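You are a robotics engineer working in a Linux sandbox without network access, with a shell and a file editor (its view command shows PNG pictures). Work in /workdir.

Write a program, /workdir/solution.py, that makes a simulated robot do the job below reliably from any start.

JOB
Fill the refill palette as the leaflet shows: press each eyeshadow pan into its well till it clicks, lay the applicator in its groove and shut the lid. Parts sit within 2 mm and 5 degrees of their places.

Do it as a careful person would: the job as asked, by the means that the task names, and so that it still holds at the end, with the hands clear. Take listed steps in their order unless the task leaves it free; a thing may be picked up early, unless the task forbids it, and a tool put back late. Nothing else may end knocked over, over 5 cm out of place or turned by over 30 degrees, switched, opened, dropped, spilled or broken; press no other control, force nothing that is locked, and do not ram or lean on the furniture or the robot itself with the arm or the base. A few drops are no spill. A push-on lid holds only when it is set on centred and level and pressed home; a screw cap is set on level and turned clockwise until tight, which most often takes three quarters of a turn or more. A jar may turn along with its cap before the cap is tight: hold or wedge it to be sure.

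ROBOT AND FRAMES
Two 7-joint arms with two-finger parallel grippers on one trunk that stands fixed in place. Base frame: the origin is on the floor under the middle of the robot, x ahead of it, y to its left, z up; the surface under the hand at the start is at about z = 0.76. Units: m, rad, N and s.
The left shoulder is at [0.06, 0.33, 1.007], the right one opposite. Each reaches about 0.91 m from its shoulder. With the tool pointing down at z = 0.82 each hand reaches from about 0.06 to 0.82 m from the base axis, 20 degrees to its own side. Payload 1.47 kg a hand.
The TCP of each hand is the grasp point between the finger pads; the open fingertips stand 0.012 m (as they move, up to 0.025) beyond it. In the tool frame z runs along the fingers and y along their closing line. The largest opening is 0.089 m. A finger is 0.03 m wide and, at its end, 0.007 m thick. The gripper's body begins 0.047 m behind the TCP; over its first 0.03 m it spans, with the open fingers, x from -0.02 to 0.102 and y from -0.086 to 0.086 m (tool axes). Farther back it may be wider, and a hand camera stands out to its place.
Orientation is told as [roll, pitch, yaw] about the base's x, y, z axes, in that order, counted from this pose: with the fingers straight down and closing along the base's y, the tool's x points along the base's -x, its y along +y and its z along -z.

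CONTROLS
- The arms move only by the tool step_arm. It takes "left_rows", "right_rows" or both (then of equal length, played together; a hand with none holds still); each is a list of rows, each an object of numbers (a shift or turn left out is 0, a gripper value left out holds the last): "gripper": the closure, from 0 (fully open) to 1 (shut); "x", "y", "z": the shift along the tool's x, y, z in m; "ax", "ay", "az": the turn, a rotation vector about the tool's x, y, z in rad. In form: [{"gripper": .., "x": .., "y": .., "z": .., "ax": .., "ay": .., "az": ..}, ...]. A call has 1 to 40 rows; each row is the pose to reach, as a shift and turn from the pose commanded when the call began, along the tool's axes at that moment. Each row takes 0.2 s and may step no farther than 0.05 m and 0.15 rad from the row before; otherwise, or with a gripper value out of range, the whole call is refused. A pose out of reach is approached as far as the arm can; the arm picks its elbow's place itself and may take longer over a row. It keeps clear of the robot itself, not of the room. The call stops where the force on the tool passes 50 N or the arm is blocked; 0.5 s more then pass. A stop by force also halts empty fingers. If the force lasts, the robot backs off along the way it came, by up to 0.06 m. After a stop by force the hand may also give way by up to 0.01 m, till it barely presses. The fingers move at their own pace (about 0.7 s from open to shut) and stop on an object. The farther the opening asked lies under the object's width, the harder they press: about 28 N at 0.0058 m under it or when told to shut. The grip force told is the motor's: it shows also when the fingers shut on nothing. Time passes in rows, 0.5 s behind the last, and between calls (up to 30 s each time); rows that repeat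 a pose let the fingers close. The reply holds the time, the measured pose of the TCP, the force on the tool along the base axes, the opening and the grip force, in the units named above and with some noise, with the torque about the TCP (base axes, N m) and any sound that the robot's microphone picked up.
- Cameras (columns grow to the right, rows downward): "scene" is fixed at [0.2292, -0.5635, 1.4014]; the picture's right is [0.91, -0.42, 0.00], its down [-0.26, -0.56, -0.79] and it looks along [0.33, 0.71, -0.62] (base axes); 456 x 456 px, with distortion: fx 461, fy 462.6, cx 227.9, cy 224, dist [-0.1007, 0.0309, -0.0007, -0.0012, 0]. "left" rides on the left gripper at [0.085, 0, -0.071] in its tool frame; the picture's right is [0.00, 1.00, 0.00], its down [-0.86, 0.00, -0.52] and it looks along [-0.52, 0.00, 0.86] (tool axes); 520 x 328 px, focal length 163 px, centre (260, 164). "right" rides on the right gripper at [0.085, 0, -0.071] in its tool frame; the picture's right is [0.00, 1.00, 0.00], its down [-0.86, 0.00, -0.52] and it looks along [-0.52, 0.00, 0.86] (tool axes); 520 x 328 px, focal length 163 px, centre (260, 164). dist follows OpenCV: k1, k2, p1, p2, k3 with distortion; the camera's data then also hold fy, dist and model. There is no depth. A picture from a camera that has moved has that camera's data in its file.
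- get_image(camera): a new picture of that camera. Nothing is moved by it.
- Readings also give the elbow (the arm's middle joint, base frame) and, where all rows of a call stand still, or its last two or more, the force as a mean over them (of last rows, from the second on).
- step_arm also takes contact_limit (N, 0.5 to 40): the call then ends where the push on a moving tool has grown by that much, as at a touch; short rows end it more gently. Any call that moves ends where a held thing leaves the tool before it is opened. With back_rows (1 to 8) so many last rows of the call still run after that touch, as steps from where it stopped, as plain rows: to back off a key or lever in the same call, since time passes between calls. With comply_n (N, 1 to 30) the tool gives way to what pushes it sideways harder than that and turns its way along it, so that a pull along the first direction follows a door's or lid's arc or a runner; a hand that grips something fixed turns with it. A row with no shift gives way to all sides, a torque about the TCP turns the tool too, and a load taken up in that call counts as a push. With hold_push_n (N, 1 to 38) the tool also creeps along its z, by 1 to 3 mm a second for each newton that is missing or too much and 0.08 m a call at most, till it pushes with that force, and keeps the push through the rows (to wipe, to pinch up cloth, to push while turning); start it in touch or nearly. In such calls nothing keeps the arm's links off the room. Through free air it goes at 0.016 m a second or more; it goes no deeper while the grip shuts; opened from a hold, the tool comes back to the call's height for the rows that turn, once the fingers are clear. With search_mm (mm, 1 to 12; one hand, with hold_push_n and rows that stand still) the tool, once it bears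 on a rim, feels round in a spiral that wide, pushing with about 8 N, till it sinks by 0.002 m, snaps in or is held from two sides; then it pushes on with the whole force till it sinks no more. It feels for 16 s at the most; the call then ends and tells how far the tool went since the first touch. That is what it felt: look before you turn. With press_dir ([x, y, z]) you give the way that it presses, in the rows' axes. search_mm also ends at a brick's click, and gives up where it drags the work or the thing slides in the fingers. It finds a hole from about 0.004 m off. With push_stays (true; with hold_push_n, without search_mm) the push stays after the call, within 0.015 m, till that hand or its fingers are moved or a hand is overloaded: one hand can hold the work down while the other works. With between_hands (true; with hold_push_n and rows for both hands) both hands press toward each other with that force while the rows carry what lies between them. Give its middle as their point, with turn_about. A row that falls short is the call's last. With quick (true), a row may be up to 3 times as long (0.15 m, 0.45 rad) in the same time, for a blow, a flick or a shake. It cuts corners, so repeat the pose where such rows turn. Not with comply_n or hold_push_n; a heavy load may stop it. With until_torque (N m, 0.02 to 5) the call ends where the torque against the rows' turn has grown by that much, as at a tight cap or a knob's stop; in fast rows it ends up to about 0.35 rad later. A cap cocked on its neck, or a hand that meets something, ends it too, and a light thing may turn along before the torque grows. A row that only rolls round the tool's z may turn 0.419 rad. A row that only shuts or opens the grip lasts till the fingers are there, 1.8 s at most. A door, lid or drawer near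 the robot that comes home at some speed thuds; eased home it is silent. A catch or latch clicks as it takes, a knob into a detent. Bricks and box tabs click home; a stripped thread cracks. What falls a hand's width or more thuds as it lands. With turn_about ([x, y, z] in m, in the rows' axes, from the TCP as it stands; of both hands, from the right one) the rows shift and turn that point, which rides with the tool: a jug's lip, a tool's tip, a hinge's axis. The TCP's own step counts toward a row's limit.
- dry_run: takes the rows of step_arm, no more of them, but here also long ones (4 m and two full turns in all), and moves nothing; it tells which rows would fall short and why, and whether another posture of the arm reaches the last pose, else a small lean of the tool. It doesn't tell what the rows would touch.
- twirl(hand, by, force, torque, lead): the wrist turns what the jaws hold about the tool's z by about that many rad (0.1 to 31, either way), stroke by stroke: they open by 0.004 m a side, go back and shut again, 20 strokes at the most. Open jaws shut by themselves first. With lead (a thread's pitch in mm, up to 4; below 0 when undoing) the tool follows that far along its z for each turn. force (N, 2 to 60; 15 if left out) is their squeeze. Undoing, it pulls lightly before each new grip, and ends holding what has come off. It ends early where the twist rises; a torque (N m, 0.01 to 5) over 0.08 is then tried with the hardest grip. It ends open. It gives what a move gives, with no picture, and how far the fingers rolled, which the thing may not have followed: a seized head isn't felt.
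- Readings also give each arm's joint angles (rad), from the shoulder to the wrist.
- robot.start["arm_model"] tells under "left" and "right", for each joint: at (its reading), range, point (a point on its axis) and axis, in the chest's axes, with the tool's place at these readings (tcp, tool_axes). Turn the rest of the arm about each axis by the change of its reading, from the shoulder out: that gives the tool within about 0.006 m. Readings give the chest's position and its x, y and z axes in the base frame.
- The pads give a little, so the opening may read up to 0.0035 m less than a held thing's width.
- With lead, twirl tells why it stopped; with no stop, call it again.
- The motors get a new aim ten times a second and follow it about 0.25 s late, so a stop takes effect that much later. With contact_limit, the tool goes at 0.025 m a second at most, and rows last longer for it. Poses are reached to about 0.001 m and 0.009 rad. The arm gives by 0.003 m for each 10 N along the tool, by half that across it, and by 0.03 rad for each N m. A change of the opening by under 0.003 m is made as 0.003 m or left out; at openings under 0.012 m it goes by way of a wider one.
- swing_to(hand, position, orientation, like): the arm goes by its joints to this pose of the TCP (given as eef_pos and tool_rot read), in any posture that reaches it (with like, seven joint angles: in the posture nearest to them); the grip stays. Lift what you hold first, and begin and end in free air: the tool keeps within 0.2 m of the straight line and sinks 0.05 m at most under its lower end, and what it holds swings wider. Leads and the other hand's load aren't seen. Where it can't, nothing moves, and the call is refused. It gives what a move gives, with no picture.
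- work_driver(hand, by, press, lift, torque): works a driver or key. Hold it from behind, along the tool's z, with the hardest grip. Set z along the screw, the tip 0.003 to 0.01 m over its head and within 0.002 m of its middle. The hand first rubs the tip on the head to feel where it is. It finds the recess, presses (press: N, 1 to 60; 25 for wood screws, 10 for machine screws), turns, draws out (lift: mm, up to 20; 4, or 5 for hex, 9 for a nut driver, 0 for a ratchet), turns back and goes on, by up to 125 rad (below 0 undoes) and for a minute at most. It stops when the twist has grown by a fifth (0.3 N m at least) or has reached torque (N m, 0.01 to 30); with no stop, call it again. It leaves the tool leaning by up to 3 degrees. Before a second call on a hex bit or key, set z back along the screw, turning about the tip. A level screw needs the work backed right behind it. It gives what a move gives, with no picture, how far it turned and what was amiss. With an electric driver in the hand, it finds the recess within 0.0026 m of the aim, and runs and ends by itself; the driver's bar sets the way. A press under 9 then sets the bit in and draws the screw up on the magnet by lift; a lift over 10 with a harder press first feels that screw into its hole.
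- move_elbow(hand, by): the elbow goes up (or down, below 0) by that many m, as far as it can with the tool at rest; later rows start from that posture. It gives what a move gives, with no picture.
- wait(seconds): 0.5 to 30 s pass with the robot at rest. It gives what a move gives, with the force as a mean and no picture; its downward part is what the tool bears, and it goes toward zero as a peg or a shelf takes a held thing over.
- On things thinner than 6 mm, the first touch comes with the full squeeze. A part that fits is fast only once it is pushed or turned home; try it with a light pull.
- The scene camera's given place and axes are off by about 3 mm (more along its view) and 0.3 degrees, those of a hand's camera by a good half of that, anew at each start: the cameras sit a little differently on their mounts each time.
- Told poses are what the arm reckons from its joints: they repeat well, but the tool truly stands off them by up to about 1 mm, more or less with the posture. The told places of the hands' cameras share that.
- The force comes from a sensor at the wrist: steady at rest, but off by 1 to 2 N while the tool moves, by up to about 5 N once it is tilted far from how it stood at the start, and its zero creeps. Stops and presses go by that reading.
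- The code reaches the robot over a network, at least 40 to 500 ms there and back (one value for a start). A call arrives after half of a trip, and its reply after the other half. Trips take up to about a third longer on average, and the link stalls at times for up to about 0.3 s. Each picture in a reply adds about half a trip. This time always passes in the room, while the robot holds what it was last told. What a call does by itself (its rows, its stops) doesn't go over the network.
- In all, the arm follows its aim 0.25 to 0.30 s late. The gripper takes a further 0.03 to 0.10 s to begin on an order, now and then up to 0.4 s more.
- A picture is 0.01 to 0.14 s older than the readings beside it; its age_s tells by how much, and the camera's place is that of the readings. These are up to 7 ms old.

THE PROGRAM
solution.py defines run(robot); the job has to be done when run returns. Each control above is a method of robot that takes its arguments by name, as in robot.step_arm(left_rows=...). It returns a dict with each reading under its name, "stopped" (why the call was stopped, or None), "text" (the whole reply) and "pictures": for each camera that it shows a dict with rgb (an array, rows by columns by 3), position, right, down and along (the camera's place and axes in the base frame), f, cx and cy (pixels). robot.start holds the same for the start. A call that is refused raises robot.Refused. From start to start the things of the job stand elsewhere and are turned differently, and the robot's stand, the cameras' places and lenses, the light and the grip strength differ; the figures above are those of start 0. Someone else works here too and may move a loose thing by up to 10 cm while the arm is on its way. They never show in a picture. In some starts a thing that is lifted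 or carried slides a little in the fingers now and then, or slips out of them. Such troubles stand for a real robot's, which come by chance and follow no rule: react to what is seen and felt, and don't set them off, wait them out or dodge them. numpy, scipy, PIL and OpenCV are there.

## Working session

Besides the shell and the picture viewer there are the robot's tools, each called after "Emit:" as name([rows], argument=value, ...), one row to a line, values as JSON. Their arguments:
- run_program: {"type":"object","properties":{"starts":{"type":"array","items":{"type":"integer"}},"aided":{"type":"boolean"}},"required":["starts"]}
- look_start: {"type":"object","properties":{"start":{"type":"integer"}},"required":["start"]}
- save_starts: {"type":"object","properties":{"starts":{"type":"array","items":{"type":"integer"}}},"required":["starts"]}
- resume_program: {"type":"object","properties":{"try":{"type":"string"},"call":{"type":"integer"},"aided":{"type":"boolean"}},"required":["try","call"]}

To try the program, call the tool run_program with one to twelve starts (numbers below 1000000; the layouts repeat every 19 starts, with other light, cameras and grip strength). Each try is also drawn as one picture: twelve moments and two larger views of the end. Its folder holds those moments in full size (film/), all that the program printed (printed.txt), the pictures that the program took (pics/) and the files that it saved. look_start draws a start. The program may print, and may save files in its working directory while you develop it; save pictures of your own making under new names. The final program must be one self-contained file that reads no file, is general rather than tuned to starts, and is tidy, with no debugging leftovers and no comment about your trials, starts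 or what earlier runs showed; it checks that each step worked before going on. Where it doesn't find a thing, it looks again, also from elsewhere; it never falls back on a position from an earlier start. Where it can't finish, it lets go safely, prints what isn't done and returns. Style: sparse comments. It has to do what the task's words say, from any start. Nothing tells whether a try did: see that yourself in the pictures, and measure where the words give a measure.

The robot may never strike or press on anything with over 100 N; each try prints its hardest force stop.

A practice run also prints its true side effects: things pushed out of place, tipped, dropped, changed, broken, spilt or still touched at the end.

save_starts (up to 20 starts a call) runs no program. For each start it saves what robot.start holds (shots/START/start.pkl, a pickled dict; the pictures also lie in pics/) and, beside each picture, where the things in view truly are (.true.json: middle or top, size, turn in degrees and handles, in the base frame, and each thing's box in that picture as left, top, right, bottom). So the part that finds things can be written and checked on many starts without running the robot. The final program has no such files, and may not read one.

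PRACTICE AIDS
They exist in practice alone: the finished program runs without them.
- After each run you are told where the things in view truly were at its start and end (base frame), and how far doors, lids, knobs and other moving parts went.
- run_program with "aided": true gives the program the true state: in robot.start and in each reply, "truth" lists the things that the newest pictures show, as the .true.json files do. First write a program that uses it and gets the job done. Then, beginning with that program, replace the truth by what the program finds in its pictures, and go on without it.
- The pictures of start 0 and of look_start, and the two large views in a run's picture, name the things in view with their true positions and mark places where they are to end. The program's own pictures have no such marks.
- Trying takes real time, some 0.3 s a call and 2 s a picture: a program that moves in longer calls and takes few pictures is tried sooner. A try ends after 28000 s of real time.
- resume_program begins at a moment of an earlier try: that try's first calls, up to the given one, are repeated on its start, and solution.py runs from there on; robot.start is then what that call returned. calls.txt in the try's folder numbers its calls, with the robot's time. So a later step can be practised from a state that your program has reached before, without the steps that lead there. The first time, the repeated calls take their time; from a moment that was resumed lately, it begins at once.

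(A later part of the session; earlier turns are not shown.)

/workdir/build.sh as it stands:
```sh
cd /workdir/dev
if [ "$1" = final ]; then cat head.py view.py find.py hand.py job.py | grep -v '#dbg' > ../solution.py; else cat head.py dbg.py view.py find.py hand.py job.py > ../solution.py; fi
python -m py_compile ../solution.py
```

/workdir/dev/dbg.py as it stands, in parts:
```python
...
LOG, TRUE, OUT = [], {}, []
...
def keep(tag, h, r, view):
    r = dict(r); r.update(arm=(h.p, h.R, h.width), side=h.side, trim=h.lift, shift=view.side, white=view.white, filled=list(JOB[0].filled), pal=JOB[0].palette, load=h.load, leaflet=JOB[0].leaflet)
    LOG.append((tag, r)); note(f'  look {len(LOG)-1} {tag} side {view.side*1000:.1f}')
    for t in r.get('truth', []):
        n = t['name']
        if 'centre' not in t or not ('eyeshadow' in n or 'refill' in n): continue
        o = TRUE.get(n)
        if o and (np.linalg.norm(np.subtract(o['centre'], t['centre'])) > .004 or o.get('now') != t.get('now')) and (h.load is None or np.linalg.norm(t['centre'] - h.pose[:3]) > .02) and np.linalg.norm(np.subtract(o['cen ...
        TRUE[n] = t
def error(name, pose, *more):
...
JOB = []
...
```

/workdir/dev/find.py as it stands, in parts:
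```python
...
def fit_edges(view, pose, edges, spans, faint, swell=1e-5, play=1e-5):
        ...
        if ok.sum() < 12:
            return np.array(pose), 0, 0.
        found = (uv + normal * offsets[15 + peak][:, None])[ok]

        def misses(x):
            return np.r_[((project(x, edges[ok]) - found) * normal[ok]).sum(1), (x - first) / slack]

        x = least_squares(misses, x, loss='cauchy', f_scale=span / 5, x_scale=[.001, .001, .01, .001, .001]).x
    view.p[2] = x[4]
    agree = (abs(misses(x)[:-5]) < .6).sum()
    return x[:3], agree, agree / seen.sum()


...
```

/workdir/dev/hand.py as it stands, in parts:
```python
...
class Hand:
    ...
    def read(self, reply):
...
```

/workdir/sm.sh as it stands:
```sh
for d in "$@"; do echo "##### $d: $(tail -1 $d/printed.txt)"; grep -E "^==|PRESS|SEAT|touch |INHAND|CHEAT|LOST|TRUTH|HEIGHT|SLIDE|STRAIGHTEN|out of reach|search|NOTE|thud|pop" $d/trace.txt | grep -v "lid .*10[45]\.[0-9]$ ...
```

View /workdir/v/a.png

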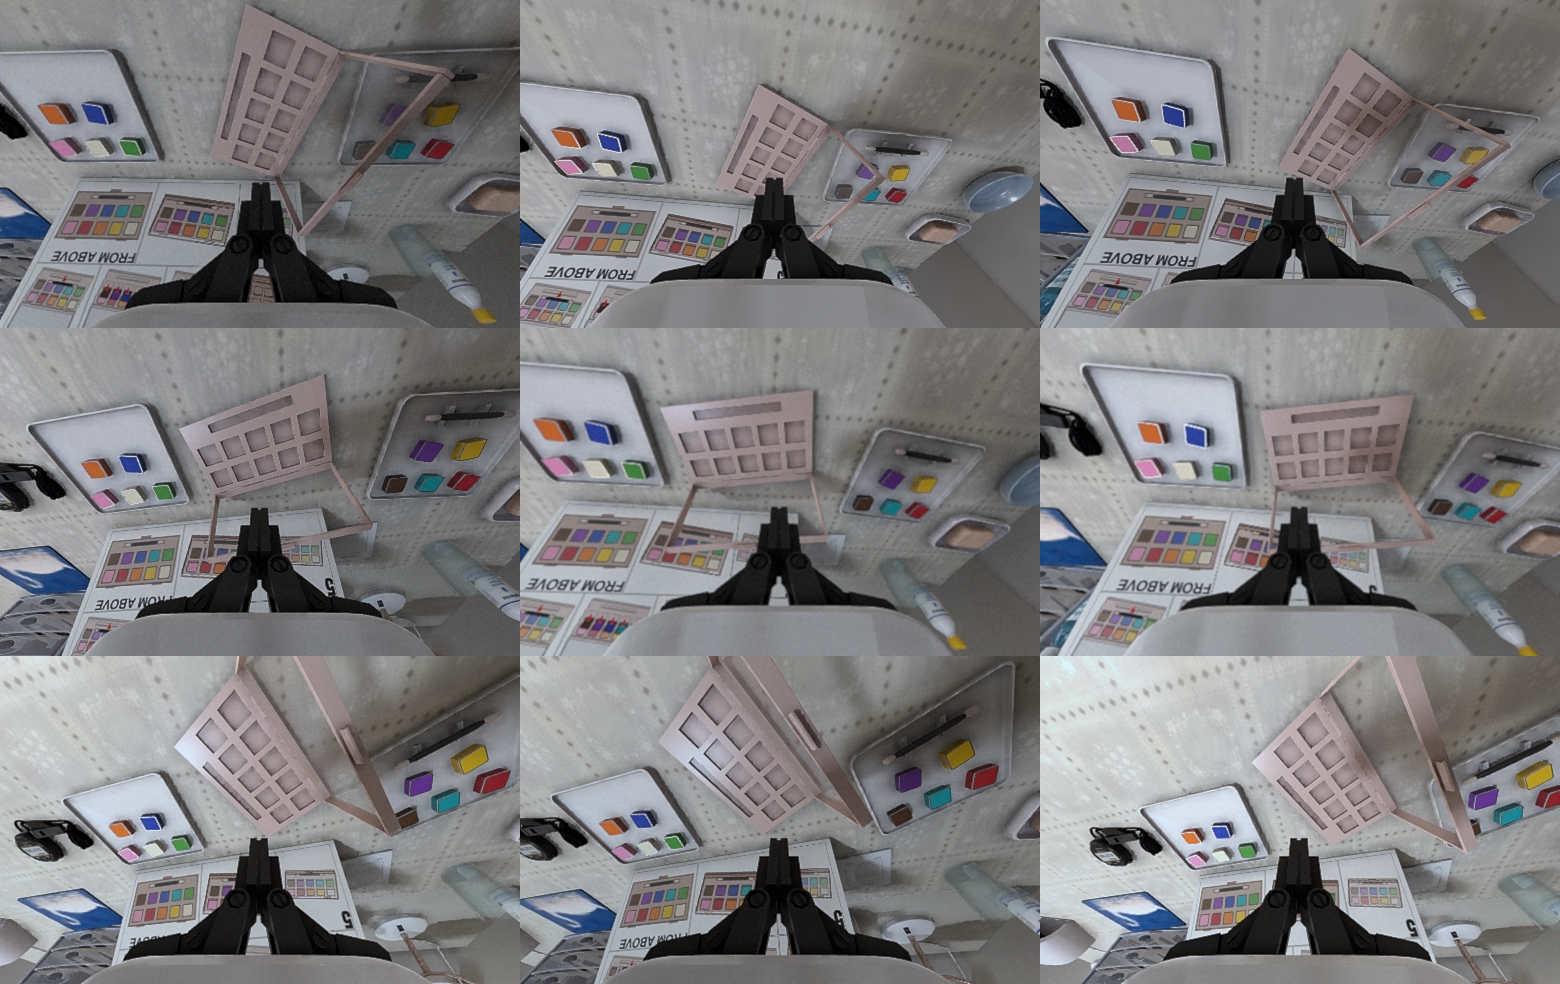

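```bash
cd /workdir && python - <<'E'
p='dev/find.py'; s=open(p).read()
s=s.replace('''    view.p[2] = x[4]
    agree = (abs(misses(x)[:-5]) < .6).sum()
''','''    agree = (abs(misses(x)[:-5]) < .6).sum()
    view.p[2] = x[4]
''')
open(p,'w').write(s)
p='dev/dbg.py'; s=open(p).read()
s=s.replace("        o = TRUE.get(n)\n","        o = TRUE.get(n)\n        if n.split()[0] in JOB[0].filled and o and abs(o['centre'][2] - t['centre'][2]) < .002: o = None\n")
open(p,'w').write(s)
E
sh build.sh
```

```text
(no output)
```

Emit:
run_program(starts=[42,43,45,47,48,52], aided=true)

```text
start 42: the program ran to its end; ended at 461 s after 270 calls; force stops 0; side effects: none; picture: runs/015_start42/film.png
truly, at the start (base frame, m): refill palette middle [0.699, 0.065, 0.765], turned -20.0 degrees; eyeshadow applicator middle [0.654, 0.277, 0.775], turned -88.0 degrees; cream eyeshadow pan middle [0.756, -0.199, 0.77], turned -85.0 degrees; yellow eyeshadow pan middle [0.699, 0.308, 0.77], turned -78.0 degrees; orange eyeshadow pan middle [0.703, -0.23, 0.77], turned -92.0 degrees; red eyeshadow pan middle [0.752, 0.335, 0.77], turned -99.0 degrees; pink eyeshadow pan middle [0.757, -0.254, 0.77], turned -78.0 degrees; green eyeshadow pan middle [0.755, -0.144, 0.77], turned -92.0 degrees; teal eyeshadow pan middle [0.754, 0.28, 0.77], turned -92.0 degrees; blue eyeshadow pan middle [0.701, -0.17, 0.77], turned -99.0 degrees; purple eyeshadow pan middle [0.701, 0.248, 0.77], turned -99.0 degrees; brown eyeshadow pan middle [0.755, 0.225, 0.77], turned -85.0 degrees; right refill tray middle [0.708, -0.2, 0.765], turned -89.0 degrees; stopwatch lanyard middle [0.683, -0.339, 0.763]; whistle middle [0.689, -0.366, 0.769], turned -100.0 degrees; knotted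 lanyard hank middle [0.718, -0.332, 0.767], turned -98.0 degrees
truly, at the end (base frame, m): refill palette middle [0.666, 0.065, 0.765], turned -20.0 degrees; eyeshadow applicator middle [0.651, 0.025, 0.77], turned 160.0 degrees; cream eyeshadow pan middle [0.608, 0.12, 0.773], turned -110.0 degrees; yellow eyeshadow pan middle [0.642, 0.108, 0.773], turned -110.0 degrees; orange eyeshadow pan middle [0.677, 0.095, 0.773], turned -110.0 degrees; red eyeshadow pan middle [0.712, 0.082, 0.773], turned -110.0 degrees; pink eyeshadow pan middle [0.746, 0.069, 0.773], turned -110.0 degrees; green eyeshadow pan middle [0.594, 0.083, 0.773], turned -111.0 degrees; teal eyeshadow pan middle [0.628, 0.07, 0.773], turned -110.0 degrees; blue eyeshadow pan middle [0.663, 0.057, 0.773], turned -110.0 degrees; purple eyeshadow pan middle [0.698, 0.044, 0.773], turned 160.0 degrees; brown eyeshadow pan middle [0.733, 0.032, 0.773], turned -110.0 degrees; stopwatch lanyard middle [0.674, -0.41, 0.762]; whistle middle [0.689, -0.366, 0.769], turned -100.0 degrees; stopwatch lanyard middle [0.683, -0.339, 0.763]; little powder bowl middle [0.71, 0.51, 0.776], turned -90.0 degrees
truly, parts that move: refill palette lid turns from 0 (shut) to 105 (open) degrees: 105 at the start, -0 to 105 on the way, -0 at the end
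done

start 43: the program ran to its end; ended at 530 s after 253 calls; force stops 0; side effects: none; picture: runs/015_start43/film.png
truly, at the start (base frame, m): refill palette middle [0.646, -0.014, 0.765], turned -79.0 degrees; eyeshadow applicator middle [0.641, 0.261, 0.775], turned -95.0 degrees; cream eyeshadow pan middle [0.703, -0.238, 0.77], turned -85.0 degrees; yellow eyeshadow pan middle [0.69, 0.287, 0.77], turned -84.0 degrees; orange eyeshadow pan middle [0.649, -0.269, 0.77], turned -92.0 degrees; red eyeshadow pan middle [0.746, 0.307, 0.77], turned -105.0 degrees; pink eyeshadow pan middle [0.704, -0.293, 0.77], turned -78.0 degrees; green eyeshadow pan middle [0.702, -0.183, 0.77], turned -92.0 degrees; teal eyeshadow pan middle [0.741, 0.252, 0.77], turned -98.0 degrees; blue eyeshadow pan middle [0.648, -0.209, 0.77], turned -99.0 degrees; purple eyeshadow pan middle [0.685, 0.227, 0.77], turned -105.0 degrees; brown eyeshadow pan middle [0.737, 0.198, 0.77], turned -91.0 degrees; right refill tray middle [0.655, -0.239, 0.765], turned -89.0 degrees; little powder bowl middle [0.66, 0.46, 0.776], turned -90.0 degrees; knotted lanyard hank middle [0.668, -0.382, 0.767], turned -98.0 degrees; whistle middle [0.639, -0.416, 0.769], turned -100.0 degrees
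truly, at the end (base frame, m): refill palette middle [0.615, -0.008, 0.765], turned -79.0 degrees; eyeshadow applicator middle [0.574, -0.016, 0.77], turned -79.0 degrees; cream eyeshadow pan middle [0.633, 0.07, 0.773], turned -79.0 degrees; yellow eyeshadow pan middle [0.64, 0.034, 0.773], turned -80.0 degrees; orange eyeshadow pan middle [0.646, -0.003, 0.773], turned 10.0 degrees; red eyeshadow pan middle [0.653, -0.039, 0.773], turned -169.0 degrees; pink eyeshadow pan middle [0.66, -0.075, 0.773], turned 11.0 degrees; green eyeshadow pan middle [0.594, 0.063, 0.773], turned -79.0 degrees; teal eyeshadow pan middle [0.6, 0.026, 0.773], turned -169.0 degrees; blue eyeshadow pan middle [0.607, -0.01, 0.773], turned -79.0 degrees; purple eyeshadow pan middle [0.614, -0.046, 0.773], turned 101.0 degrees; brown eyeshadow pan middle [0.621, -0.083, 0.773], turned -80.0 degrees; stopwatch lanyard middle [0.624, -0.46, 0.762]; stopwatch lanyard middle [0.628, -0.452, 0.763]; stopwatch lanyard middle [0.633, -0.389, 0.763]; whistle middle [0.639, -0.416, 0.769], turned -100.0 degrees
truly, parts that move: refill palette lid turns from 0 (shut) to 105 (open) degrees: 105 at the start, -0 to 105 on the way, -0 at the end
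done

start 45: the program ran to its end; ended at 646 s after 301 calls; force stops 0; side effects: none; picture: runs/015_start45/film.png
truly, at the start (base frame, m): refill palette middle [0.627, -0.078, 0.765], turned 28.0 degrees; eyeshadow applicator middle [0.634, 0.159, 0.775], turned -67.0 degrees; cream eyeshadow pan middle [0.72, -0.296, 0.77], turned -85.0 degrees; yellow eyeshadow pan middle [0.665, 0.204, 0.77], turned -57.0 degrees; orange eyeshadow pan middle [0.667, -0.328, 0.77], turned -92.0 degrees; red eyeshadow pan middle [0.706, 0.248, 0.77], turned -78.0 degrees; pink eyeshadow pan middle [0.722, -0.351, 0.77], turned -78.0 degrees; green eyeshadow pan middle [0.719, -0.241, 0.77], turned -92.0 degrees; teal eyeshadow pan middle [0.727, 0.197, 0.77], turned -71.0 degrees; blue eyeshadow pan middle [0.665, -0.268, 0.77], turned -99.0 degrees; purple eyeshadow pan middle [0.688, 0.149, 0.77], turned -78.0 degrees; brown eyeshadow pan middle [0.748, 0.147, 0.77], turned -64.0 degrees; little powder bowl middle [0.66, 0.41, 0.776], turned -90.0 degrees; refill palette lid middle [0.59, -0.007, 0.823], turned to 105.0 degrees (shut 0.0, open 105.0); right refill tray middle [0.672, -0.297, 0.765], turned -89.0 degrees
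truly, at the end (base frame, m): refill palette middle [0.564, -0.085, 0.765], turned 28.0 degrees; eyeshadow applicator middle [0.585, -0.122, 0.77], turned 29.0 degrees; cream eyeshadow pan middle [0.484, -0.092, 0.773], turned -62.0 degrees; yellow eyeshadow pan middle [0.516, -0.074, 0.773], turned -62.0 degrees; orange eyeshadow pan middle [0.549, -0.057, 0.773], turned -62.0 degrees; red eyeshadow pan middle [0.581, -0.039, 0.773], turned -152.0 degrees; pink eyeshadow pan middle [0.614, -0.021, 0.773], turned -62.0 degrees; green eyeshadow pan middle [0.503, -0.127, 0.773], turned -61.0 degrees; teal eyeshadow pan middle [0.535, -0.109, 0.773], turned -152.0 degrees; blue eyeshadow pan middle [0.568, -0.092, 0.773], turned -62.0 degrees; purple eyeshadow pan middle [0.602, -0.078, 0.777], turned 118.0 degrees; brown eyeshadow pan middle [0.633, -0.057, 0.774], turned -152.0 degrees; stopwatch lanyard middle [0.633, -0.439, 0.763]; stopwatch lanyard middle [0.637, -0.443, 0.762]; stopwatch lanyard middle [0.624, -0.51, 0.762]; whistle middle [0.639, -0.466, 0.769], turned -100.0 degrees
truly, parts that move: refill palette lid turns from 0 (shut) to 105 (open) degrees: 105 at the start, 2.1 to 105 on the way, 2.2 at the end
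done

start 47: the program ran to its end; ended at 500 s after 240 calls; force stops 0; side effects: none; picture: runs/015_start47/film.png
truly, at the start (base frame, m): refill palette middle [0.609, 0.023, 0.765], turned 0.0 degrees; eyeshadow applicator middle [0.619, 0.274, 0.775], turned -105.0 degrees; cream eyeshadow pan middle [0.69, -0.197, 0.77], turned -95.0 degrees; yellow eyeshadow pan middle [0.671, 0.291, 0.77], turned -95.0 degrees; orange eyeshadow pan middle [0.632, -0.218, 0.77], turned -102.0 degrees; red eyeshadow pan middle [0.73, 0.3, 0.77], turned -116.0 degrees; pink eyeshadow pan middle [0.682, -0.251, 0.77], turned -88.0 degrees; green eyeshadow pan middle [0.699, -0.142, 0.77], turned -102.0 degrees; teal eyeshadow pan middle [0.716, 0.247, 0.77], turned -109.0 degrees; blue eyeshadow pan middle [0.642, -0.159, 0.77], turned -109.0 degrees; purple eyeshadow pan middle [0.656, 0.233, 0.77], turned -116.0 degrees; brown eyeshadow pan middle [0.701, 0.194, 0.77], turned -102.0 degrees; refill palette lid middle [0.61, 0.103, 0.823], turned to 105.0 degrees (shut 0.0, open 105.0); right refill tray middle [0.643, -0.189, 0.765], turned -99.0 degrees; left refill tray middle [0.669, 0.26, 0.765], turned -105.0 degrees; knotted lanyard hank middle [0.668, -0.332, 0.767], turned -98.0 degrees
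truly, at the end (base frame, m): refill palette middle [0.576, 0.021, 0.765], turned -1.0 degrees; eyeshadow applicator middle [0.575, -0.021, 0.77], turned 178.0 degrees; cream eyeshadow pan middle [0.503, 0.055, 0.773], turned -92.0 degrees; yellow eyeshadow pan middle [0.54, 0.054, 0.773], turned -92.0 degrees; orange eyeshadow pan middle [0.577, 0.053, 0.773], turned -92.0 degrees; red eyeshadow pan middle [0.614, 0.052, 0.773], turned -92.0 degrees; pink eyeshadow pan middle [0.651, 0.051, 0.773], turned -92.0 degrees; green eyeshadow pan middle [0.502, 0.015, 0.773], turned -92.0 degrees; teal eyeshadow pan middle [0.539, 0.014, 0.773], turned -92.0 degrees; blue eyeshadow pan middle [0.576, 0.013, 0.773], turned -92.0 degrees; purple eyeshadow pan middle [0.613, 0.012, 0.773], turned 178.0 degrees; brown eyeshadow pan middle [0.65, 0.011, 0.773], turned 178.0 degrees; stopwatch lanyard middle [0.624, -0.41, 0.762]; whistle middle [0.639, -0.366, 0.769], turned -100.0 degrees; stopwatch lanyard middle [0.633, -0.339, 0.763]; stopwatch lanyard middle [0.637, -0.343, 0.762]
truly, parts that move: refill palette lid turns from 0 (shut) to 105 (open) degrees: 105 at the start, -0 to 105 on the way, -0 at the end
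done

start 48: the program ran to its end; ended at 529 s after 246 calls; force stops 0; side effects: none; picture: runs/015_start48/film.png
truly, at the start (base frame, m): refill palette middle [0.6, -0.078, 0.765], turned -6.0 degrees; eyeshadow applicator middle [0.643, 0.147, 0.775], turned -85.0 degrees; cream eyeshadow pan middle [0.688, -0.262, 0.77], turned -89.0 degrees; yellow eyeshadow pan middle [0.686, 0.181, 0.77], turned -75.0 degrees; orange eyeshadow pan middle [0.633, -0.289, 0.77], turned -96.0 degrees; red eyeshadow pan middle [0.738, 0.21, 0.77], turned -96.0 degrees; pink eyeshadow pan middle [0.685, -0.317, 0.77], turned -82.0 degrees; green eyeshadow pan middle [0.691, -0.207, 0.77], turned -96.0 degrees; teal eyeshadow pan middle [0.742, 0.155, 0.77], turned -89.0 degrees; blue eyeshadow pan middle [0.635, -0.229, 0.77], turned -103.0 degrees; purple eyeshadow pan middle [0.691, 0.121, 0.77], turned -96.0 degrees; brown eyeshadow pan middle [0.747, 0.101, 0.77], turned -82.0 degrees; little powder bowl middle [0.66, 0.41, 0.776], turned -90.0 degrees; right refill tray middle [0.64, -0.26, 0.765], turned -93.0 degrees; refill palette lid middle [0.609, 0.002, 0.823], turned to 105.0 degrees (shut 0.0, open 105.0); makeup sponge middle [0.8, 0.4, 0.777]
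truly, at the end (base frame, m): refill palette middle [0.563, -0.078, 0.765], turned -5.0 degrees; eyeshadow applicator middle [0.56, -0.12, 0.77], turned 175.0 degrees; cream eyeshadow pan middle [0.492, -0.039, 0.773], turned -95.0 degrees; yellow eyeshadow pan middle [0.529, -0.042, 0.773], turned -96.0 degrees; orange eyeshadow pan middle [0.566, -0.046, 0.773], turned -96.0 degrees; red eyeshadow pan middle [0.603, -0.049, 0.773], turned -95.0 degrees; pink eyeshadow pan middle [0.64, -0.053, 0.773], turned -95.0 degrees; green eyeshadow pan middle [0.489, -0.079, 0.773], turned -95.0 degrees; teal eyeshadow pan middle [0.525, -0.082, 0.773], turned -95.0 degrees; blue eyeshadow pan middle [0.562, -0.086, 0.773], turned -95.0 degrees; purple eyeshadow pan middle [0.599, -0.089, 0.773], turned 174.0 degrees; brown eyeshadow pan middle [0.636, -0.092, 0.773], turned -5.0 degrees; stopwatch lanyard middle [0.633, -0.439, 0.763]; stopwatch lanyard middle [0.637, -0.443, 0.762]; stopwatch lanyard middle [0.624, -0.51, 0.762]; stopwatch lanyard middle [0.628, -0.502, 0.763]
truly, parts that move: refill palette lid turns from 0 (shut) to 105 (open) degrees: 105 at the start, -0 to 105 on the way, -0 at the end
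done

start 52: the program ran to its end; ended at 475 s after 244 calls; force stops 0; side effects: none; picture: runs/015_start52/film.png
truly, at the start (base frame, m): refill palette middle [0.638, -0.062, 0.765], turned -81.0 degrees; eyeshadow applicator middle [0.588, 0.175, 0.775], turned -84.0 degrees; cream eyeshadow pan middle [0.671, -0.3, 0.77], turned -91.0 degrees; yellow eyeshadow pan middle [0.631, 0.21, 0.77], turned -74.0 degrees; orange eyeshadow pan middle [0.615, -0.326, 0.77], turned -98.0 degrees; red eyeshadow pan middle [0.682, 0.24, 0.77], turned -95.0 degrees; pink eyeshadow pan middle [0.667, -0.355, 0.77], turned -84.0 degrees; green eyeshadow pan middle [0.675, -0.245, 0.77], turned -98.0 degrees; teal eyeshadow pan middle [0.688, 0.186, 0.77], turned -88.0 degrees; blue eyeshadow pan middle [0.619, -0.266, 0.77], turned -105.0 degrees; purple eyeshadow pan middle [0.637, 0.15, 0.77], turned -95.0 degrees; brown eyeshadow pan middle [0.693, 0.131, 0.77], turned -81.0 degrees; right refill tray middle [0.623, -0.296, 0.765], turned -94.0 degrees; stopwatch lanyard middle [0.583, -0.439, 0.763]; stopwatch lanyard middle [0.587, -0.443, 0.762]; knotted lanyard hank middle [0.618, -0.432, 0.767], turned -98.0 degrees
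truly, at the end (base frame, m): refill palette middle [0.607, -0.054, 0.765], turned -82.0 degrees; eyeshadow applicator middle [0.564, -0.059, 0.77], turned -82.0 degrees; cream eyeshadow pan middle [0.624, 0.023, 0.777], turned 8.0 degrees; yellow eyeshadow pan middle [0.633, -0.012, 0.773], turned -82.0 degrees; orange eyeshadow pan middle [0.638, -0.049, 0.773], turned -82.0 degrees; red eyeshadow pan middle [0.643, -0.086, 0.773], turned -82.0 degrees; pink eyeshadow pan middle [0.649, -0.122, 0.773], turned 8.0 degrees; green eyeshadow pan middle [0.588, 0.019, 0.773], turned -82.0 degrees; teal eyeshadow pan middle [0.594, -0.018, 0.773], turned -82.0 degrees; blue eyeshadow pan middle [0.599, -0.055, 0.773], turned -82.0 degrees; purple eyeshadow pan middle [0.604, -0.091, 0.773], turned 98.0 degrees; brown eyeshadow pan middle [0.609, -0.128, 0.773], turned -82.0 degrees; stopwatch lanyard middle [0.583, -0.439, 0.763]; stopwatch lanyard middle [0.587, -0.443, 0.762]; whistle middle [0.589, -0.466, 0.769], turned -100.0 degrees; stopwatch lanyard middle [0.574, -0.51, 0.762]
truly, parts that move: refill palette lid turns from 0 (shut) to 105 (open) degrees: 105 at the start, 4.2 to 105 on the way, 4.3 at the end
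done
```

```bash
cd /workdir; sh sm.sh runs/015_* | sed -E 's/ snap SEAT \[[^]]*\] 0.773 0/ ok/; s/\(777\)//g'
```

```text
##### runs/015_start42: done
<STRAIGHTEN> 
 cream SLIDE [-150. 0.] TRUTH refill palette [0.699, 0.065, 0.765] -> [0.549, 0.064, 0.765] -20.0 0 H 778.1 H 777.0 IN [ 0.9 0.3 -0.2] t0 touch 3.2 Pr 0.0 ok 
 yellow <STRAIGHTEN> H 777.6 IN [-1.1 0.5 -0.1] t1 touch 1.6 Pl 0.2 ok 
 orange H 778.7 IN [ 0.9 -0.4 0.2] t1 touch 1.1 Pr -0.1 ok 
 red H 777.2 IN [-0.6 0.5 0.6] t0 touch 1.5 Pl 0.3 ok 
 pink H 777.1 IN [ 1. -0.6 -0.3] t1 touch 1.1 Pr 0.0 ok 
 green H 777.7 IN [ 0.7 0.2 -0.3] t0 touch 2.8 Pr -0.5 ok 
 teal <STRAIGHTEN> H 777.6 IN [-1.4 -0.2 0.3] t0 touch 1.7 Pl 0.4 ok 
 blue H 778.2 IN [ 0.8 -0.4 -0.2] t1 touch 1.3 Pr 0.1 ok 
 purple H 778.3 <out of reach> <out of reach> <out of reach> <out of reach> TRUTH purple [0.701, 0.248, 0.77] -> [0.695, 0.242, 0.77] -116.0 0 <out of reach> H 788.7 <out of reach> <out of reach> H 801.2 <out of reach> <out of reach> H 805.1 <out of reach> <out of reach> H 808.4 <out of reach> <out of reach> H 797.0 H 778.2 IN [-0.1 -0.1 0.2] t1 touch 1.6 Pl 0.5 ok 
 brown H 775.1 IN [-1.8 0.7 0.2] t1 touch 2.0 Pl 0.4 ok SLIDE [124.8 0.3] TRUTH refill palette [0.542, 0.064, 0.765] -> [0.666, 0.065, 0.765] -20.0 0 
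 applicator H 777.4(78) IN [-1.3 -0.1 -0.5] t1 SEAT [-0.4 -0.7] 0.77 0 
 lid TRUTH refill palette lid [0.694, 0.14, 0.823] -> [0.668, 0.07, 0.799] None None 18.5 TRUTH refill palette lid [0.668, 0.07, 0.799] -> [0.666, 0.064, 0.781] None None -0.0
##### runs/015_start43: done
<STRAIGHTEN> <STRAIGHTEN> 
 cream SLIDE [-40. 0.] TRUTH refill palette [0.646, -0.014, 0.765] -> [0.605, -0.014, 0.765] -79.0 0 H 776.5 IN [-0.3 -0.9 -0.2] t1 touch 3.4 Pr 0.1 ok 
 yellow H 777.3 IN [ 1. -0.2 -0.5] t0 touch 1.1 Pl -0.1 ok 
 orange H 778.0 IN [-0.7 -1. 0.4] t0 touch 1.4 Pr 0.2 ok 
 red H 776.7 IN [ 0.3 -0.4 -0.7] t0 touch 1.4 Pl 0.1 ok 
 pink H 777.8 IN [ 0.3 -0.5 0.1] t0 touch 1.4 Pr 0.3 ok 
 green H 777.3 IN [-1. -1. -0.4] t1 touch 3.7 Pr 0.0 ok 
 teal H 777.9 IN [ 0.2 -0.5 -1.1] t0 touch 1.1 Pl -0.1 ok 
 blue H 777.7 IN [-0.9 -0.6 -0.2] t0 touch 3.8 Pr -0.3 ok 
 purple H 777.1 IN [ 0.1 -0.1 -0.7] t0 touch 1.4 Pl 0.1 ok 
 brown H 776.1 IN [ 0. 0. -0.] t0 touch 0.8 Pl -0.4 ok SLIDE [14.7 -0. ] TRUTH refill palette [0.602, -0.008, 0.765] -> [0.616, -0.008, 0.765] -79.0 0 
 applicator H 784.3(78) H 774.9(78) H 781.9(78) H 775.4(78) H 775.8(78) IN [-0.1 0.1 -0.1] t0 SEAT [-1. 0.4] 0.77 0 
 lid TRUTH refill palette lid [0.695, 0.007, 0.823] -> [0.621, -0.007, 0.798] None None 17.6 TRUTH refill palette lid [0.621, -0.007, 0.798] -> [0.615, -0.008, 0.781] None None -0.0
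##### runs/015_start45: done
<STRAIGHTEN> 
 cream SLIDE [-60. 0.] TRUTH refill palette [0.627, -0.078, 0.765] -> [0.568, -0.08, 0.765] 28.0 0 H 777.5 IN [-2.2 0.1 0. ] t0 touch 1.1 Pr 0.1 ok 
 yellow <STRAIGHTEN> H 777.7 IN [-0.6 -0. -0.7] t0 touch 3.8 Pl -0.3 ok 
 orange H 777.6 TRUTH orange [0.667, -0.327, 0.771] -> [0.558, -0.066, 0.777] -64.0 0 LOST orange look 24 search orange side 1.0 H 784.3(784) IN [-0.9 0.6 0.7] t1 touch 1.4 Pr 0.2 ok 
 red H 776.5 IN [-0.9 0.2 2.2] t0 touch 4.6 Pl 3.3 ok 
 pink H 776.8 TRUTH pink [0.721, -0.351, 0.771] -> [0.624, -0.046, 0.777] -64.0 0 LOST pink look 39 search pink side 0.9 H 783.1(784) IN [-1.2 0.3 0.1] t1 touch 1.4 Pr 0.3 ok 
 green H 776.2 IN [-1.2 0.2 -0.5] t0 touch 3.4 Pr -0.1 ok 
 teal H 776.5 IN [-1. 0.1 -1.3] t1 touch 1.5 Pl 0.0 ok 
 blue H 777.0 IN [-2. 0.5 0.2] t1 touch 1.2 Pr -0.1 ok 
 purple H 777.3 <thud> TRUTH purple [0.688, 0.149, 0.771] -> [0.521, -0.062, 0.786] 157.0 0 LOST purple look 64 search purple side 0.9 H 782.9(792) IN [ 1.3 0.1 -8.8] t0 touch 0.0 Pr -2.7 [] SEAT [-0.6 -4.5] 0.775 14 
 brown <STRAIGHTEN> H 775.9 IN [-0.6 0.2 0. ] t1 touch 3.9 Pl 1.5 [] SEAT [-0.4 -0.6] 0.774 0 SLIDE [34.6 0.4] TRUTH refill palette [0.559, -0.083, 0.765] -> [0.593, -0.085, 0.765] 28.0 0 
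 applicator SLIDE [-30. 0.] TRUTH refill palette [0.593, -0.085, 0.765] -> [0.565, -0.087, 0.765] 28.0 0 H 775.4(78) IN [-1.5 -0.1 0.7] t0 SEAT [ 1.2 -0.5] 0.77 0 
 lid TRUTH refill palette lid [0.526, -0.015, 0.823] -> [0.561, -0.08, 0.799] None None 18.6 TRUTH refill palette lid [0.561, -0.08, 0.799] -> [0.564, -0.085, 0.783] None None 2.2
##### runs/015_start47: done
<STRAIGHTEN> <STRAIGHTEN> 
 cream SLIDE [-50. 0.] TRUTH refill palette [0.609, 0.023, 0.765] -> [0.56, 0.022, 0.765] -1.0 0 H 776.0 IN [ 1.4 -0.3 -0. ] t0 touch 1.5 Pr 0.1 ok 
 yellow H 775.9 IN [-2.1 -0.8 -0.1] t0 touch 1.3 Pl -0.2 ok 
 orange H 778.0 IN [ 1.8 -0.3 -0.4] t0 touch 1.3 Pr 0.2 ok 
 red H 777.0 IN [-1.5 -0.3 0.4] t0 touch 1.2 Pl -0.1 ok 
 pink H 778.7 IN [ 1.3 -0.3 -0.2] t0 touch 1.2 Pr -0.0 snap TRUTH pink [0.63, 0.049, 0.794] -> [0.629, 0.053, 0.773] -91.0 0 SEAT [-0.6 0.3] 0.773 0 
 green H 776.0 IN [0.6 0.7 0.1] t0 touch 3.8 Pr 0.1 ok 
 teal <STRAIGHTEN> H 776.7 IN [-2.2 -0.4 -0.8] t1 touch 1.1 Pl -0.3 ok 
 blue <STRAIGHTEN> H 776.6 IN [ 1.9 -0. -0.6] t1 touch 1.4 Pr -0.3 snap TRUTH blue [0.552, 0.01, 0.794] -> [0.553, 0.014, 0.773] -91.0 0 SEAT [-0.9 -0. ] 0.773 0 
 purple H 779.0 IN [-1.4 -0.4 -1.1] t1 touch 4.5 Pl 1.2 snap TRUTH refill palette lid [0.555, 0.102, 0.823] -> [0.555, 0.1, 0.824] None None 103.3 SEAT [0.1 0.6] 0.773 0 
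 brown H 778.3 IN [-1.8 -0.3 -0.6] t1 touch 3.7 <search_mm> Pl -0.5 snap TRUTH refill palette lid [0.555, 0.1, 0.824] -> [0.554, 0.1, 0.824] None None 103.6 SEAT [ 0.3 -0.4] 0.773 0 SLIDE [25.3 0.3] TRUTH refill palette [0.551, 0.022, 0.765] -> [0.576, 0.021, 0.765] -2.0 0 TRUTH refill palette lid [0.554, 0.1, 0.824] -> [0.578, 0.1, 0.824] None None 103.9 
 applicator H 774.3(78) IN [-2.1 -0. -0.2] t0 SEAT [ 0.5 -0. ] 0.77 0 
 lid TRUTH refill palette lid [0.578, 0.1, 0.824] -> [0.576, 0.026, 0.798] None None 17.6 TRUTH refill palette lid [0.576, 0.026, 0.798] -> [0.576, 0.021, 0.781] None None -0.0
##### runs/015_start48: done
<STRAIGHTEN> <STRAIGHTEN> 
 cream SLIDE [-60. 0.] TRUTH refill palette [0.6, -0.078, 0.765] -> [0.54, -0.077, 0.765] -6.0 0 H 776.9 IN [ 0.5 -0.5 -0.8] t1 touch 1.0 Pr -0.2 ok 
 yellow <STRAIGHTEN> H 776.8 IN [-1.2 0.4 0.2] t1 touch 3.8 Pl -0.0 ok 
 orange H 776.7 IN [ 1. -0. -0.3] t1 touch 3.9 Pr -0.4 ok 
 red H 778.1 IN [ 0.6 0.4 -0.6] t0 touch 3.6 <search_mm> Pl -0.1 ok 
 pink H 777.4 IN [ 1.1 -0.1 -0.8] t0 touch 1.1 Pr 0.2 ok 
 green H 776.4 IN [ 1.1 -0.3 0.4] t0 touch 1.1 Pr 0.0 ok 
 teal <STRAIGHTEN> H 777.3 IN [-0.2 -0.1 -0.6] t1 touch 1.2 Pl 0.2 ok 
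 blue H 777.5 IN [-0.2 -0.5 0.2] t0 touch 1.4 Pr 0.0 ok 
 purple H 777.7 IN [ 0.1 0.3 -0.8] t1 touch 2.8 Pl -0.3 ok 
 brown H 777.9 IN [-0.8 0.5 -0.3] t0 touch 3.0 Pl -0.2 ok SLIDE [35.4 0.1] TRUTH refill palette [0.528, -0.077, 0.765] -> [0.563, -0.078, 0.765] -5.0 0 
 applicator H 779.7(78) TRUTH eyeshadow applicator [0.643, 0.147, 0.775] -> [0.648, 0.148, 0.775] -85.0 45 H 776.2(782) IN [-1.6 -0.5 0.1] t43 SEAT [ 0.7 -0.1] 0.77 45 
 lid TRUTH refill palette lid [0.57, 0.002, 0.823] -> [0.564, -0.073, 0.798] None None 17.4 TRUTH refill palette lid [0.564, -0.073, 0.798] -> [0.563, -0.078, 0.781] None None -0.0
##### runs/015_start52: done
<STRAIGHTEN> <STRAIGHTEN> 
 cream SLIDE [-70. 0.] TRUTH refill palette [0.638, -0.062, 0.765] -> [0.567, -0.063, 0.765] -81.0 0 H 774.0 IN [ 2.2 0.2 -4.9] t0 touch 0.8 Pr -0.2 [] SEAT [ 0.6 -3.2] 0.775 13 
 yellow H 777.2 IN [-0.8 -0.3 0.1] t0 touch 3.9 Pl 0.3 ok 
 orange H 776.9 IN [-0.2 0. 1.3] t1 touch 2.8 Pr 1.8 ok 
 red H 775.9 IN [-1.4 0.5 0.5] t0 touch 3.7 Pl -0.0 ok 
 pink H 777.0 IN [-0.2 0.2 -0.2] t1 touch 1.1 Pr 0.0 ok 
 green H 777.3 IN [-1.1 0.1 1.4] t0 touch 4.7 Pr 1.5 ok 
 teal H 777.4 IN [-0.6 0.1 -0.9] t1 touch 1.0 Pl -0.1 ok 
 blue H 777.4 IN [-0.6 -0.1 0.4] t0 touch 3.6 Pr -0.0 ok 
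 purple H 778.3 IN [-0.2 -0.1 -0.1] t0 touch 3.5 Pl -0.3 ok 
 brown H 777.0 IN [-0.8 0.4 -0.2] t1 touch 3.1 Pl -0.7 ok SLIDE [44.3 0.3] TRUTH refill palette [0.563, -0.053, 0.765] -> [0.607, -0.054, 0.765] -82.0 0 
 applicator H 774.6(78) IN [0.7 0.4 1.2] t0 SEAT [-1. -1.3] 0.77 0 
 lid <STRAIGHTEN> TRUTH refill palette lid [0.686, -0.042, 0.823] -> [0.612, -0.053, 0.798] None None 17.8 TRUTH refill palette lid [0.612, -0.053, 0.798] -> [0.607, -0.053, 0.785] None None 4.3
```

```bash
cd /workdir; cat build.sh; wc -l dev/*.py; cat dev/head.py dev/view.py dev/dbg.py
```

```text
cd /workdir/dev
if [ "$1" = final ]; then cat head.py view.py find.py hand.py job.py | grep -v '#dbg' > ../solution.py; else cat head.py dbg.py view.py find.py hand.py job.py > ../solution.py; fi
python -m py_compile ../solution.py
   45 dev/base.py
   13 dev/data.py
   39 dev/dbg.py
   28 dev/e1.py
   36 dev/e2.py
   51 dev/e3.py
   67 dev/e4.py
   57 dev/e5.py
    6 dev/e6.py
  196 dev/find.py
  153 dev/hand.py
   52 dev/head.py
  437 dev/job.py
   72 dev/m1.py
   26 dev/util.py
   42 dev/v0.py
   61 dev/v1.py
   73 dev/view.py
   17 dev/x1.py
 1471 total
import cv2
import numpy as np
from scipy.ndimage import gaussian_filter1d
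from scipy.optimize import least_squares
from scipy.spatial.transform import Rotation

TABLE, TRAY, TOP, SEATED = .76, .764, .771, .779
PALETTE = np.array([.098, .056])
GROOVE, GROOVE_HALF = np.array([0, -.042]), np.array([.058, .0056])
WELL_HALF, PAN_HALF, PAN_HEIGHT = .0145, .014, .013
# Tints relative to the tablecloth, in the leaflet's order: the row by the hinge, then the front row.
COLOURS = {'cream': (1.26, 1.26, 1.19), 'yellow': (1.22, 1.04, .24), 'orange': (1.18, .63, .28),
           'red': (.92, .24, .30), 'pink': (1.25, .83, 1.13), 'green': (.42, .82, .41), 'teal': (.18, .9, 1.),
           'blue': (.26, .4, .97), 'purple': (.66, .36, .98), 'brown': (.45, .32, .26)}
STEEL = np.array([.94, 1, 1.14])
WELLS = {c: np.array([(i % 5 - 2) * .037, .032 if i < 5 else -.008]) for i, c in enumerate(COLOURS)}
LEAFLET_WIDTH, LEAFLET_LENGTH, LEAFLET_SLOPE = .42, .297, 1.1
LID_OPEN, LID_LENGTH, LID_THICK = np.radians(105), .112, .012
TIP, HIGH, REACH, EASY_REACH = .025, .91, .643, .63
ALL_WAYS = np.radians(np.arange(0, 360, 4))
DOWN = np.diag([-1., 1., -1.])


def wrap(angle, period=2 * np.pi):
    return (angle + period / 2) % period - period / 2


def turn(angle):
    return np.array([[np.cos(angle), -np.sin(angle)], [np.sin(angle), np.cos(angle)]])


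def place(pose, points, z):
    """Points given in the frame of a flat pose (x, y, yaw), in the base frame at height z."""
    xy = pose[:2] + np.asarray(points) @ turn(pose[2]).T
    return np.concatenate([xy, np.broadcast_to(z, xy.shape[:-1])[..., None]], -1)


def local(pose, points):
    return (np.asarray(points)[..., :2] - pose[:2]) @ turn(pose[2])


def attitude(yaw, lean=0.):
    return Rotation.from_euler('yz', [-lean, yaw]).as_matrix() @ DOWN


def lattice(xs, ys):
    return np.stack(np.meshgrid(xs, ys, indexing='ij'), -1)


def blur(image, sigma):
    return cv2.GaussianBlur(image, (0, 0), sigma)


class View:
    """A hand camera's picture, white-balanced, with the hand itself masked out."""

    def __init__(self, picture, p, R, width, lift=0., side=0., white=None):
        self.R = Rotation.from_matrix(np.c_[picture['right'], picture['down'], picture['along']]).as_matrix()
        self.told = np.array(picture['position'])
        self.p = self.told + side * self.R[:, 0] + [0, 0, lift]
        self.f, self.centre = picture['f'], np.array([picture['cx'], picture['cy']]) - .5
        self.tool, self.side = (p, R, width), side
        rgb = picture['rgb'].astype(np.float32)
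        self.white = np.median(rgb[:len(rgb) // 2:4, ::4].reshape(-1, 3), 0).clip(1) if white is None else white
        self.rgb = rgb / self.white
        self.gray = self.rgb.mean(2)
        self.free = np.ones(rgb.shape[:2], np.float32)
        self.free[int(.86 * len(rgb)):] = 0
        tip = fingertip(width)
        for sign in (-1, 1):
            for part in (((0, tip), (.007, tip), (.012, -.012), (-.001, -.03)),
                         ((.012, -.012), (.034, -.034), (.034, -.045), (-.003, -.045))):
                corners = [(x, sign * (width / 2 + y), z) for y, z in part for x in (-.015, .016)]
                self.hide(p + np.array(corners) @ R.T)

    def hide(self, corners):
        hull = cv2.convexHull(self.pixels(corners).round().clip(-2000, 2000).astype(np.int32))
        cv2.fillConvexPoly(self.free, hull, 0)
        cv2.polylines(self.free, [hull], True, 0, 2)

    def pixels(self, points):
        d = (points - self.p) @ self.R
        return d[..., :2] / np.maximum(d[..., 2:], 1e-3) * self.f + self.centre

    def sample(self, image, uv):
        return cv2.remap(image, uv.astype(np.float32), None, cv2.INTER_LINEAR)

    def warp(self, image, points):
        uv = self.pixels(points)
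        return self.sample(image, uv), self.sample(self.free, uv) > .99


def fingertip(width):
    return np.interp(width, [0, .015, .028, .045, .06, .089], [.0243, .025, .025, .0235, .021, .012])


def leaflet_axes(yaw):
    c, s = np.cos(LEAFLET_SLOPE), np.sin(LEAFLET_SLOPE)
    return Rotation.from_euler('z', yaw).as_matrix() @ np.array([[0, 1, 0], [c, 0, s], [s, 0, -c]]).T


def find_leaflet(pairs):
    """Sweeps a leaning plane through pairs of views; gives its score, the middle of its foot and its axes."""
    step = .004
    across = np.arange(-.6, .6, step)
    sheet = lattice(across, np.arange(.01, LEAFLET_LENGTH, step))

    def match(x, yaw):
        axes = leaflet_axes(yaw)
        points = [x, 0, TABLE] + sheet @ axes[:, :2].T
        strips = 0
        for pair in pairs:
            (p, seen_p), (q, seen_q) = (view.warp(view.gray, points) for view in pair)
            p, q = (np.gradient(blur(image, 1), axis=0) for image in (p, q))
            alike = blur(p * q, 3) / np.sqrt((blur(p * p, 3) + 1e-4) * (blur(q * q, 3) + 1e-4))
            strips += ((alike - .6).clip(0) * seen_p * seen_q).sum(1)
        total = np.convolve(np.sqrt(strips), np.ones(int(LEAFLET_WIDTH / step)), 'same')
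        middle = across[total >= .98 * total.max()].mean()
        return total.max(), x, yaw, [x, 0, TABLE] + middle * axes[:, 0], axes

    best = max((match(x, yaw) for x in np.arange(.55, 1, .008) for yaw in (-.1, -.05, 0, .05, .1)),
               key=lambda m: m[0])
    best = max((match(best[1] + dx, best[2] + da) for dx in np.arange(-2, 3) * .003 for da in (-.02, 0, .02)),
               key=lambda m: m[0])
    return best[0], best[3], best[4]

import pickle, traceback
LOG, TRUE, OUT = [], {}, []
np.set_printoptions(precision=1, suppress=True, linewidth=200)
def note(*a): OUT.append(' '.join(map(str, a)))
def trace(h, n, how):
    r = h.reply
    extra = [l for l in r['text'].split('\n') if not l.startswith(('left_', 'right_', 'chest', 'clock', 'right joints', 'left joints'))]
    note(f"    {h.side[0]} t{r['clock']} n{n} {h.pose[:3]*1000} y{np.degrees(h.pose[3]):.1f} l{np.degrees(h.pose[4]):.1f} j{h.joints[[0,1,2]]}{-h.sign*h.joints[6]:.2f} f{h.force} w{h.width*1000:.1f}", how or '', ' | '.join(extra)[:260])
def keep(tag, h, r, view):
    r = dict(r); r.update(arm=(h.p, h.R, h.width), side=h.side, trim=h.lift, shift=view.side, white=view.white, filled=list(JOB[0].filled), pal=JOB[0].palette, load=h.load, leaflet=JOB[0].leaflet)
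    LOG.append((tag, r)); note(f'  look {len(LOG)-1} {tag} side {view.side*1000:.1f}')
    for t in r.get('truth', []):
        n = t['name']
        if 'centre' not in t or not ('eyeshadow' in n or 'refill' in n): continue
        o = TRUE.get(n)
        if n.split()[0] in JOB[0].filled and o and abs(o['centre'][2] - t['centre'][2]) < .002: o = None
        if o and (np.linalg.norm(np.subtract(o['centre'], t['centre'])) > .004 or o.get('now') != t.get('now')) and (h.load is None or np.linalg.norm(t['centre'] - h.pose[:3]) > .02) and np.linalg.norm(np.subtract(o['centre'], t['centre'])[:2]) + abs(o['centre'][2] - t['centre'][2]) * (o['centre'][2] < .785) + ('lid' in n) > .004: note('  TRUTH', n, o['centre'], '->', t['centre'], t.get('yaw'), t.get('tilt'), t.get('now', ''))
        TRUE[n] = t
def error(name, pose, *more):
    t = TRUE.get({'palette': 'refill palette', 'applicator': 'eyeshadow applicator'}.get(name, name + ' eyeshadow pan'))
    per = {'palette': 360, 'applicator': 180}.get(name, 90)
    note('  found', name, pose * [1000, 1000, 57.3], 'err', t and np.r_[(pose[:2] - t['centre'][:2]) * 1000, wrap(np.degrees(pose[2]) - t['yaw'], per)], *more)
def seat(name):
    t, p = TRUE.get('eyeshadow applicator' if name == 'applicator' else name + ' eyeshadow pan'), TRUE.get('refill palette')
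    if t and p: note('  SEAT', name, (local(np.r_[p['centre'][:2], np.radians(p['yaw'])], t['centre']) - WELLS.get(name, GROOVE)) * 1000, t['centre'][2], t.get('tilt'))
JOB = []
def dump():
    with open('log.pkl', 'wb') as f: pickle.dump(LOG, f)
    with open('trace.txt', 'w') as f: f.write('\n'.join(OUT) + '\n')

def cheat(name, goal):
    t = truth_of(name)
    if t and np.hypot(*(goal[:2] - t['centre'][:2])) < .03:
        note('  CHEAT', name); return np.r_[t['centre'][:2], np.radians(t['yaw'])]
def inhand(hand, name, held):
    t = truth_of(name)
    if t: note('  INHAND', name, ((t['centre'] - hand.pose[:3]) @ hand.R - held - [0, 0, .0065 * (name in WELLS)]) * 1000, 'tilt', t.get('tilt'))
def truth_of(name): return TRUE.get({'palette': 'refill palette', 'applicator': 'eyeshadow applicator'}.get(name, name + ' eyeshadow pan'))
```

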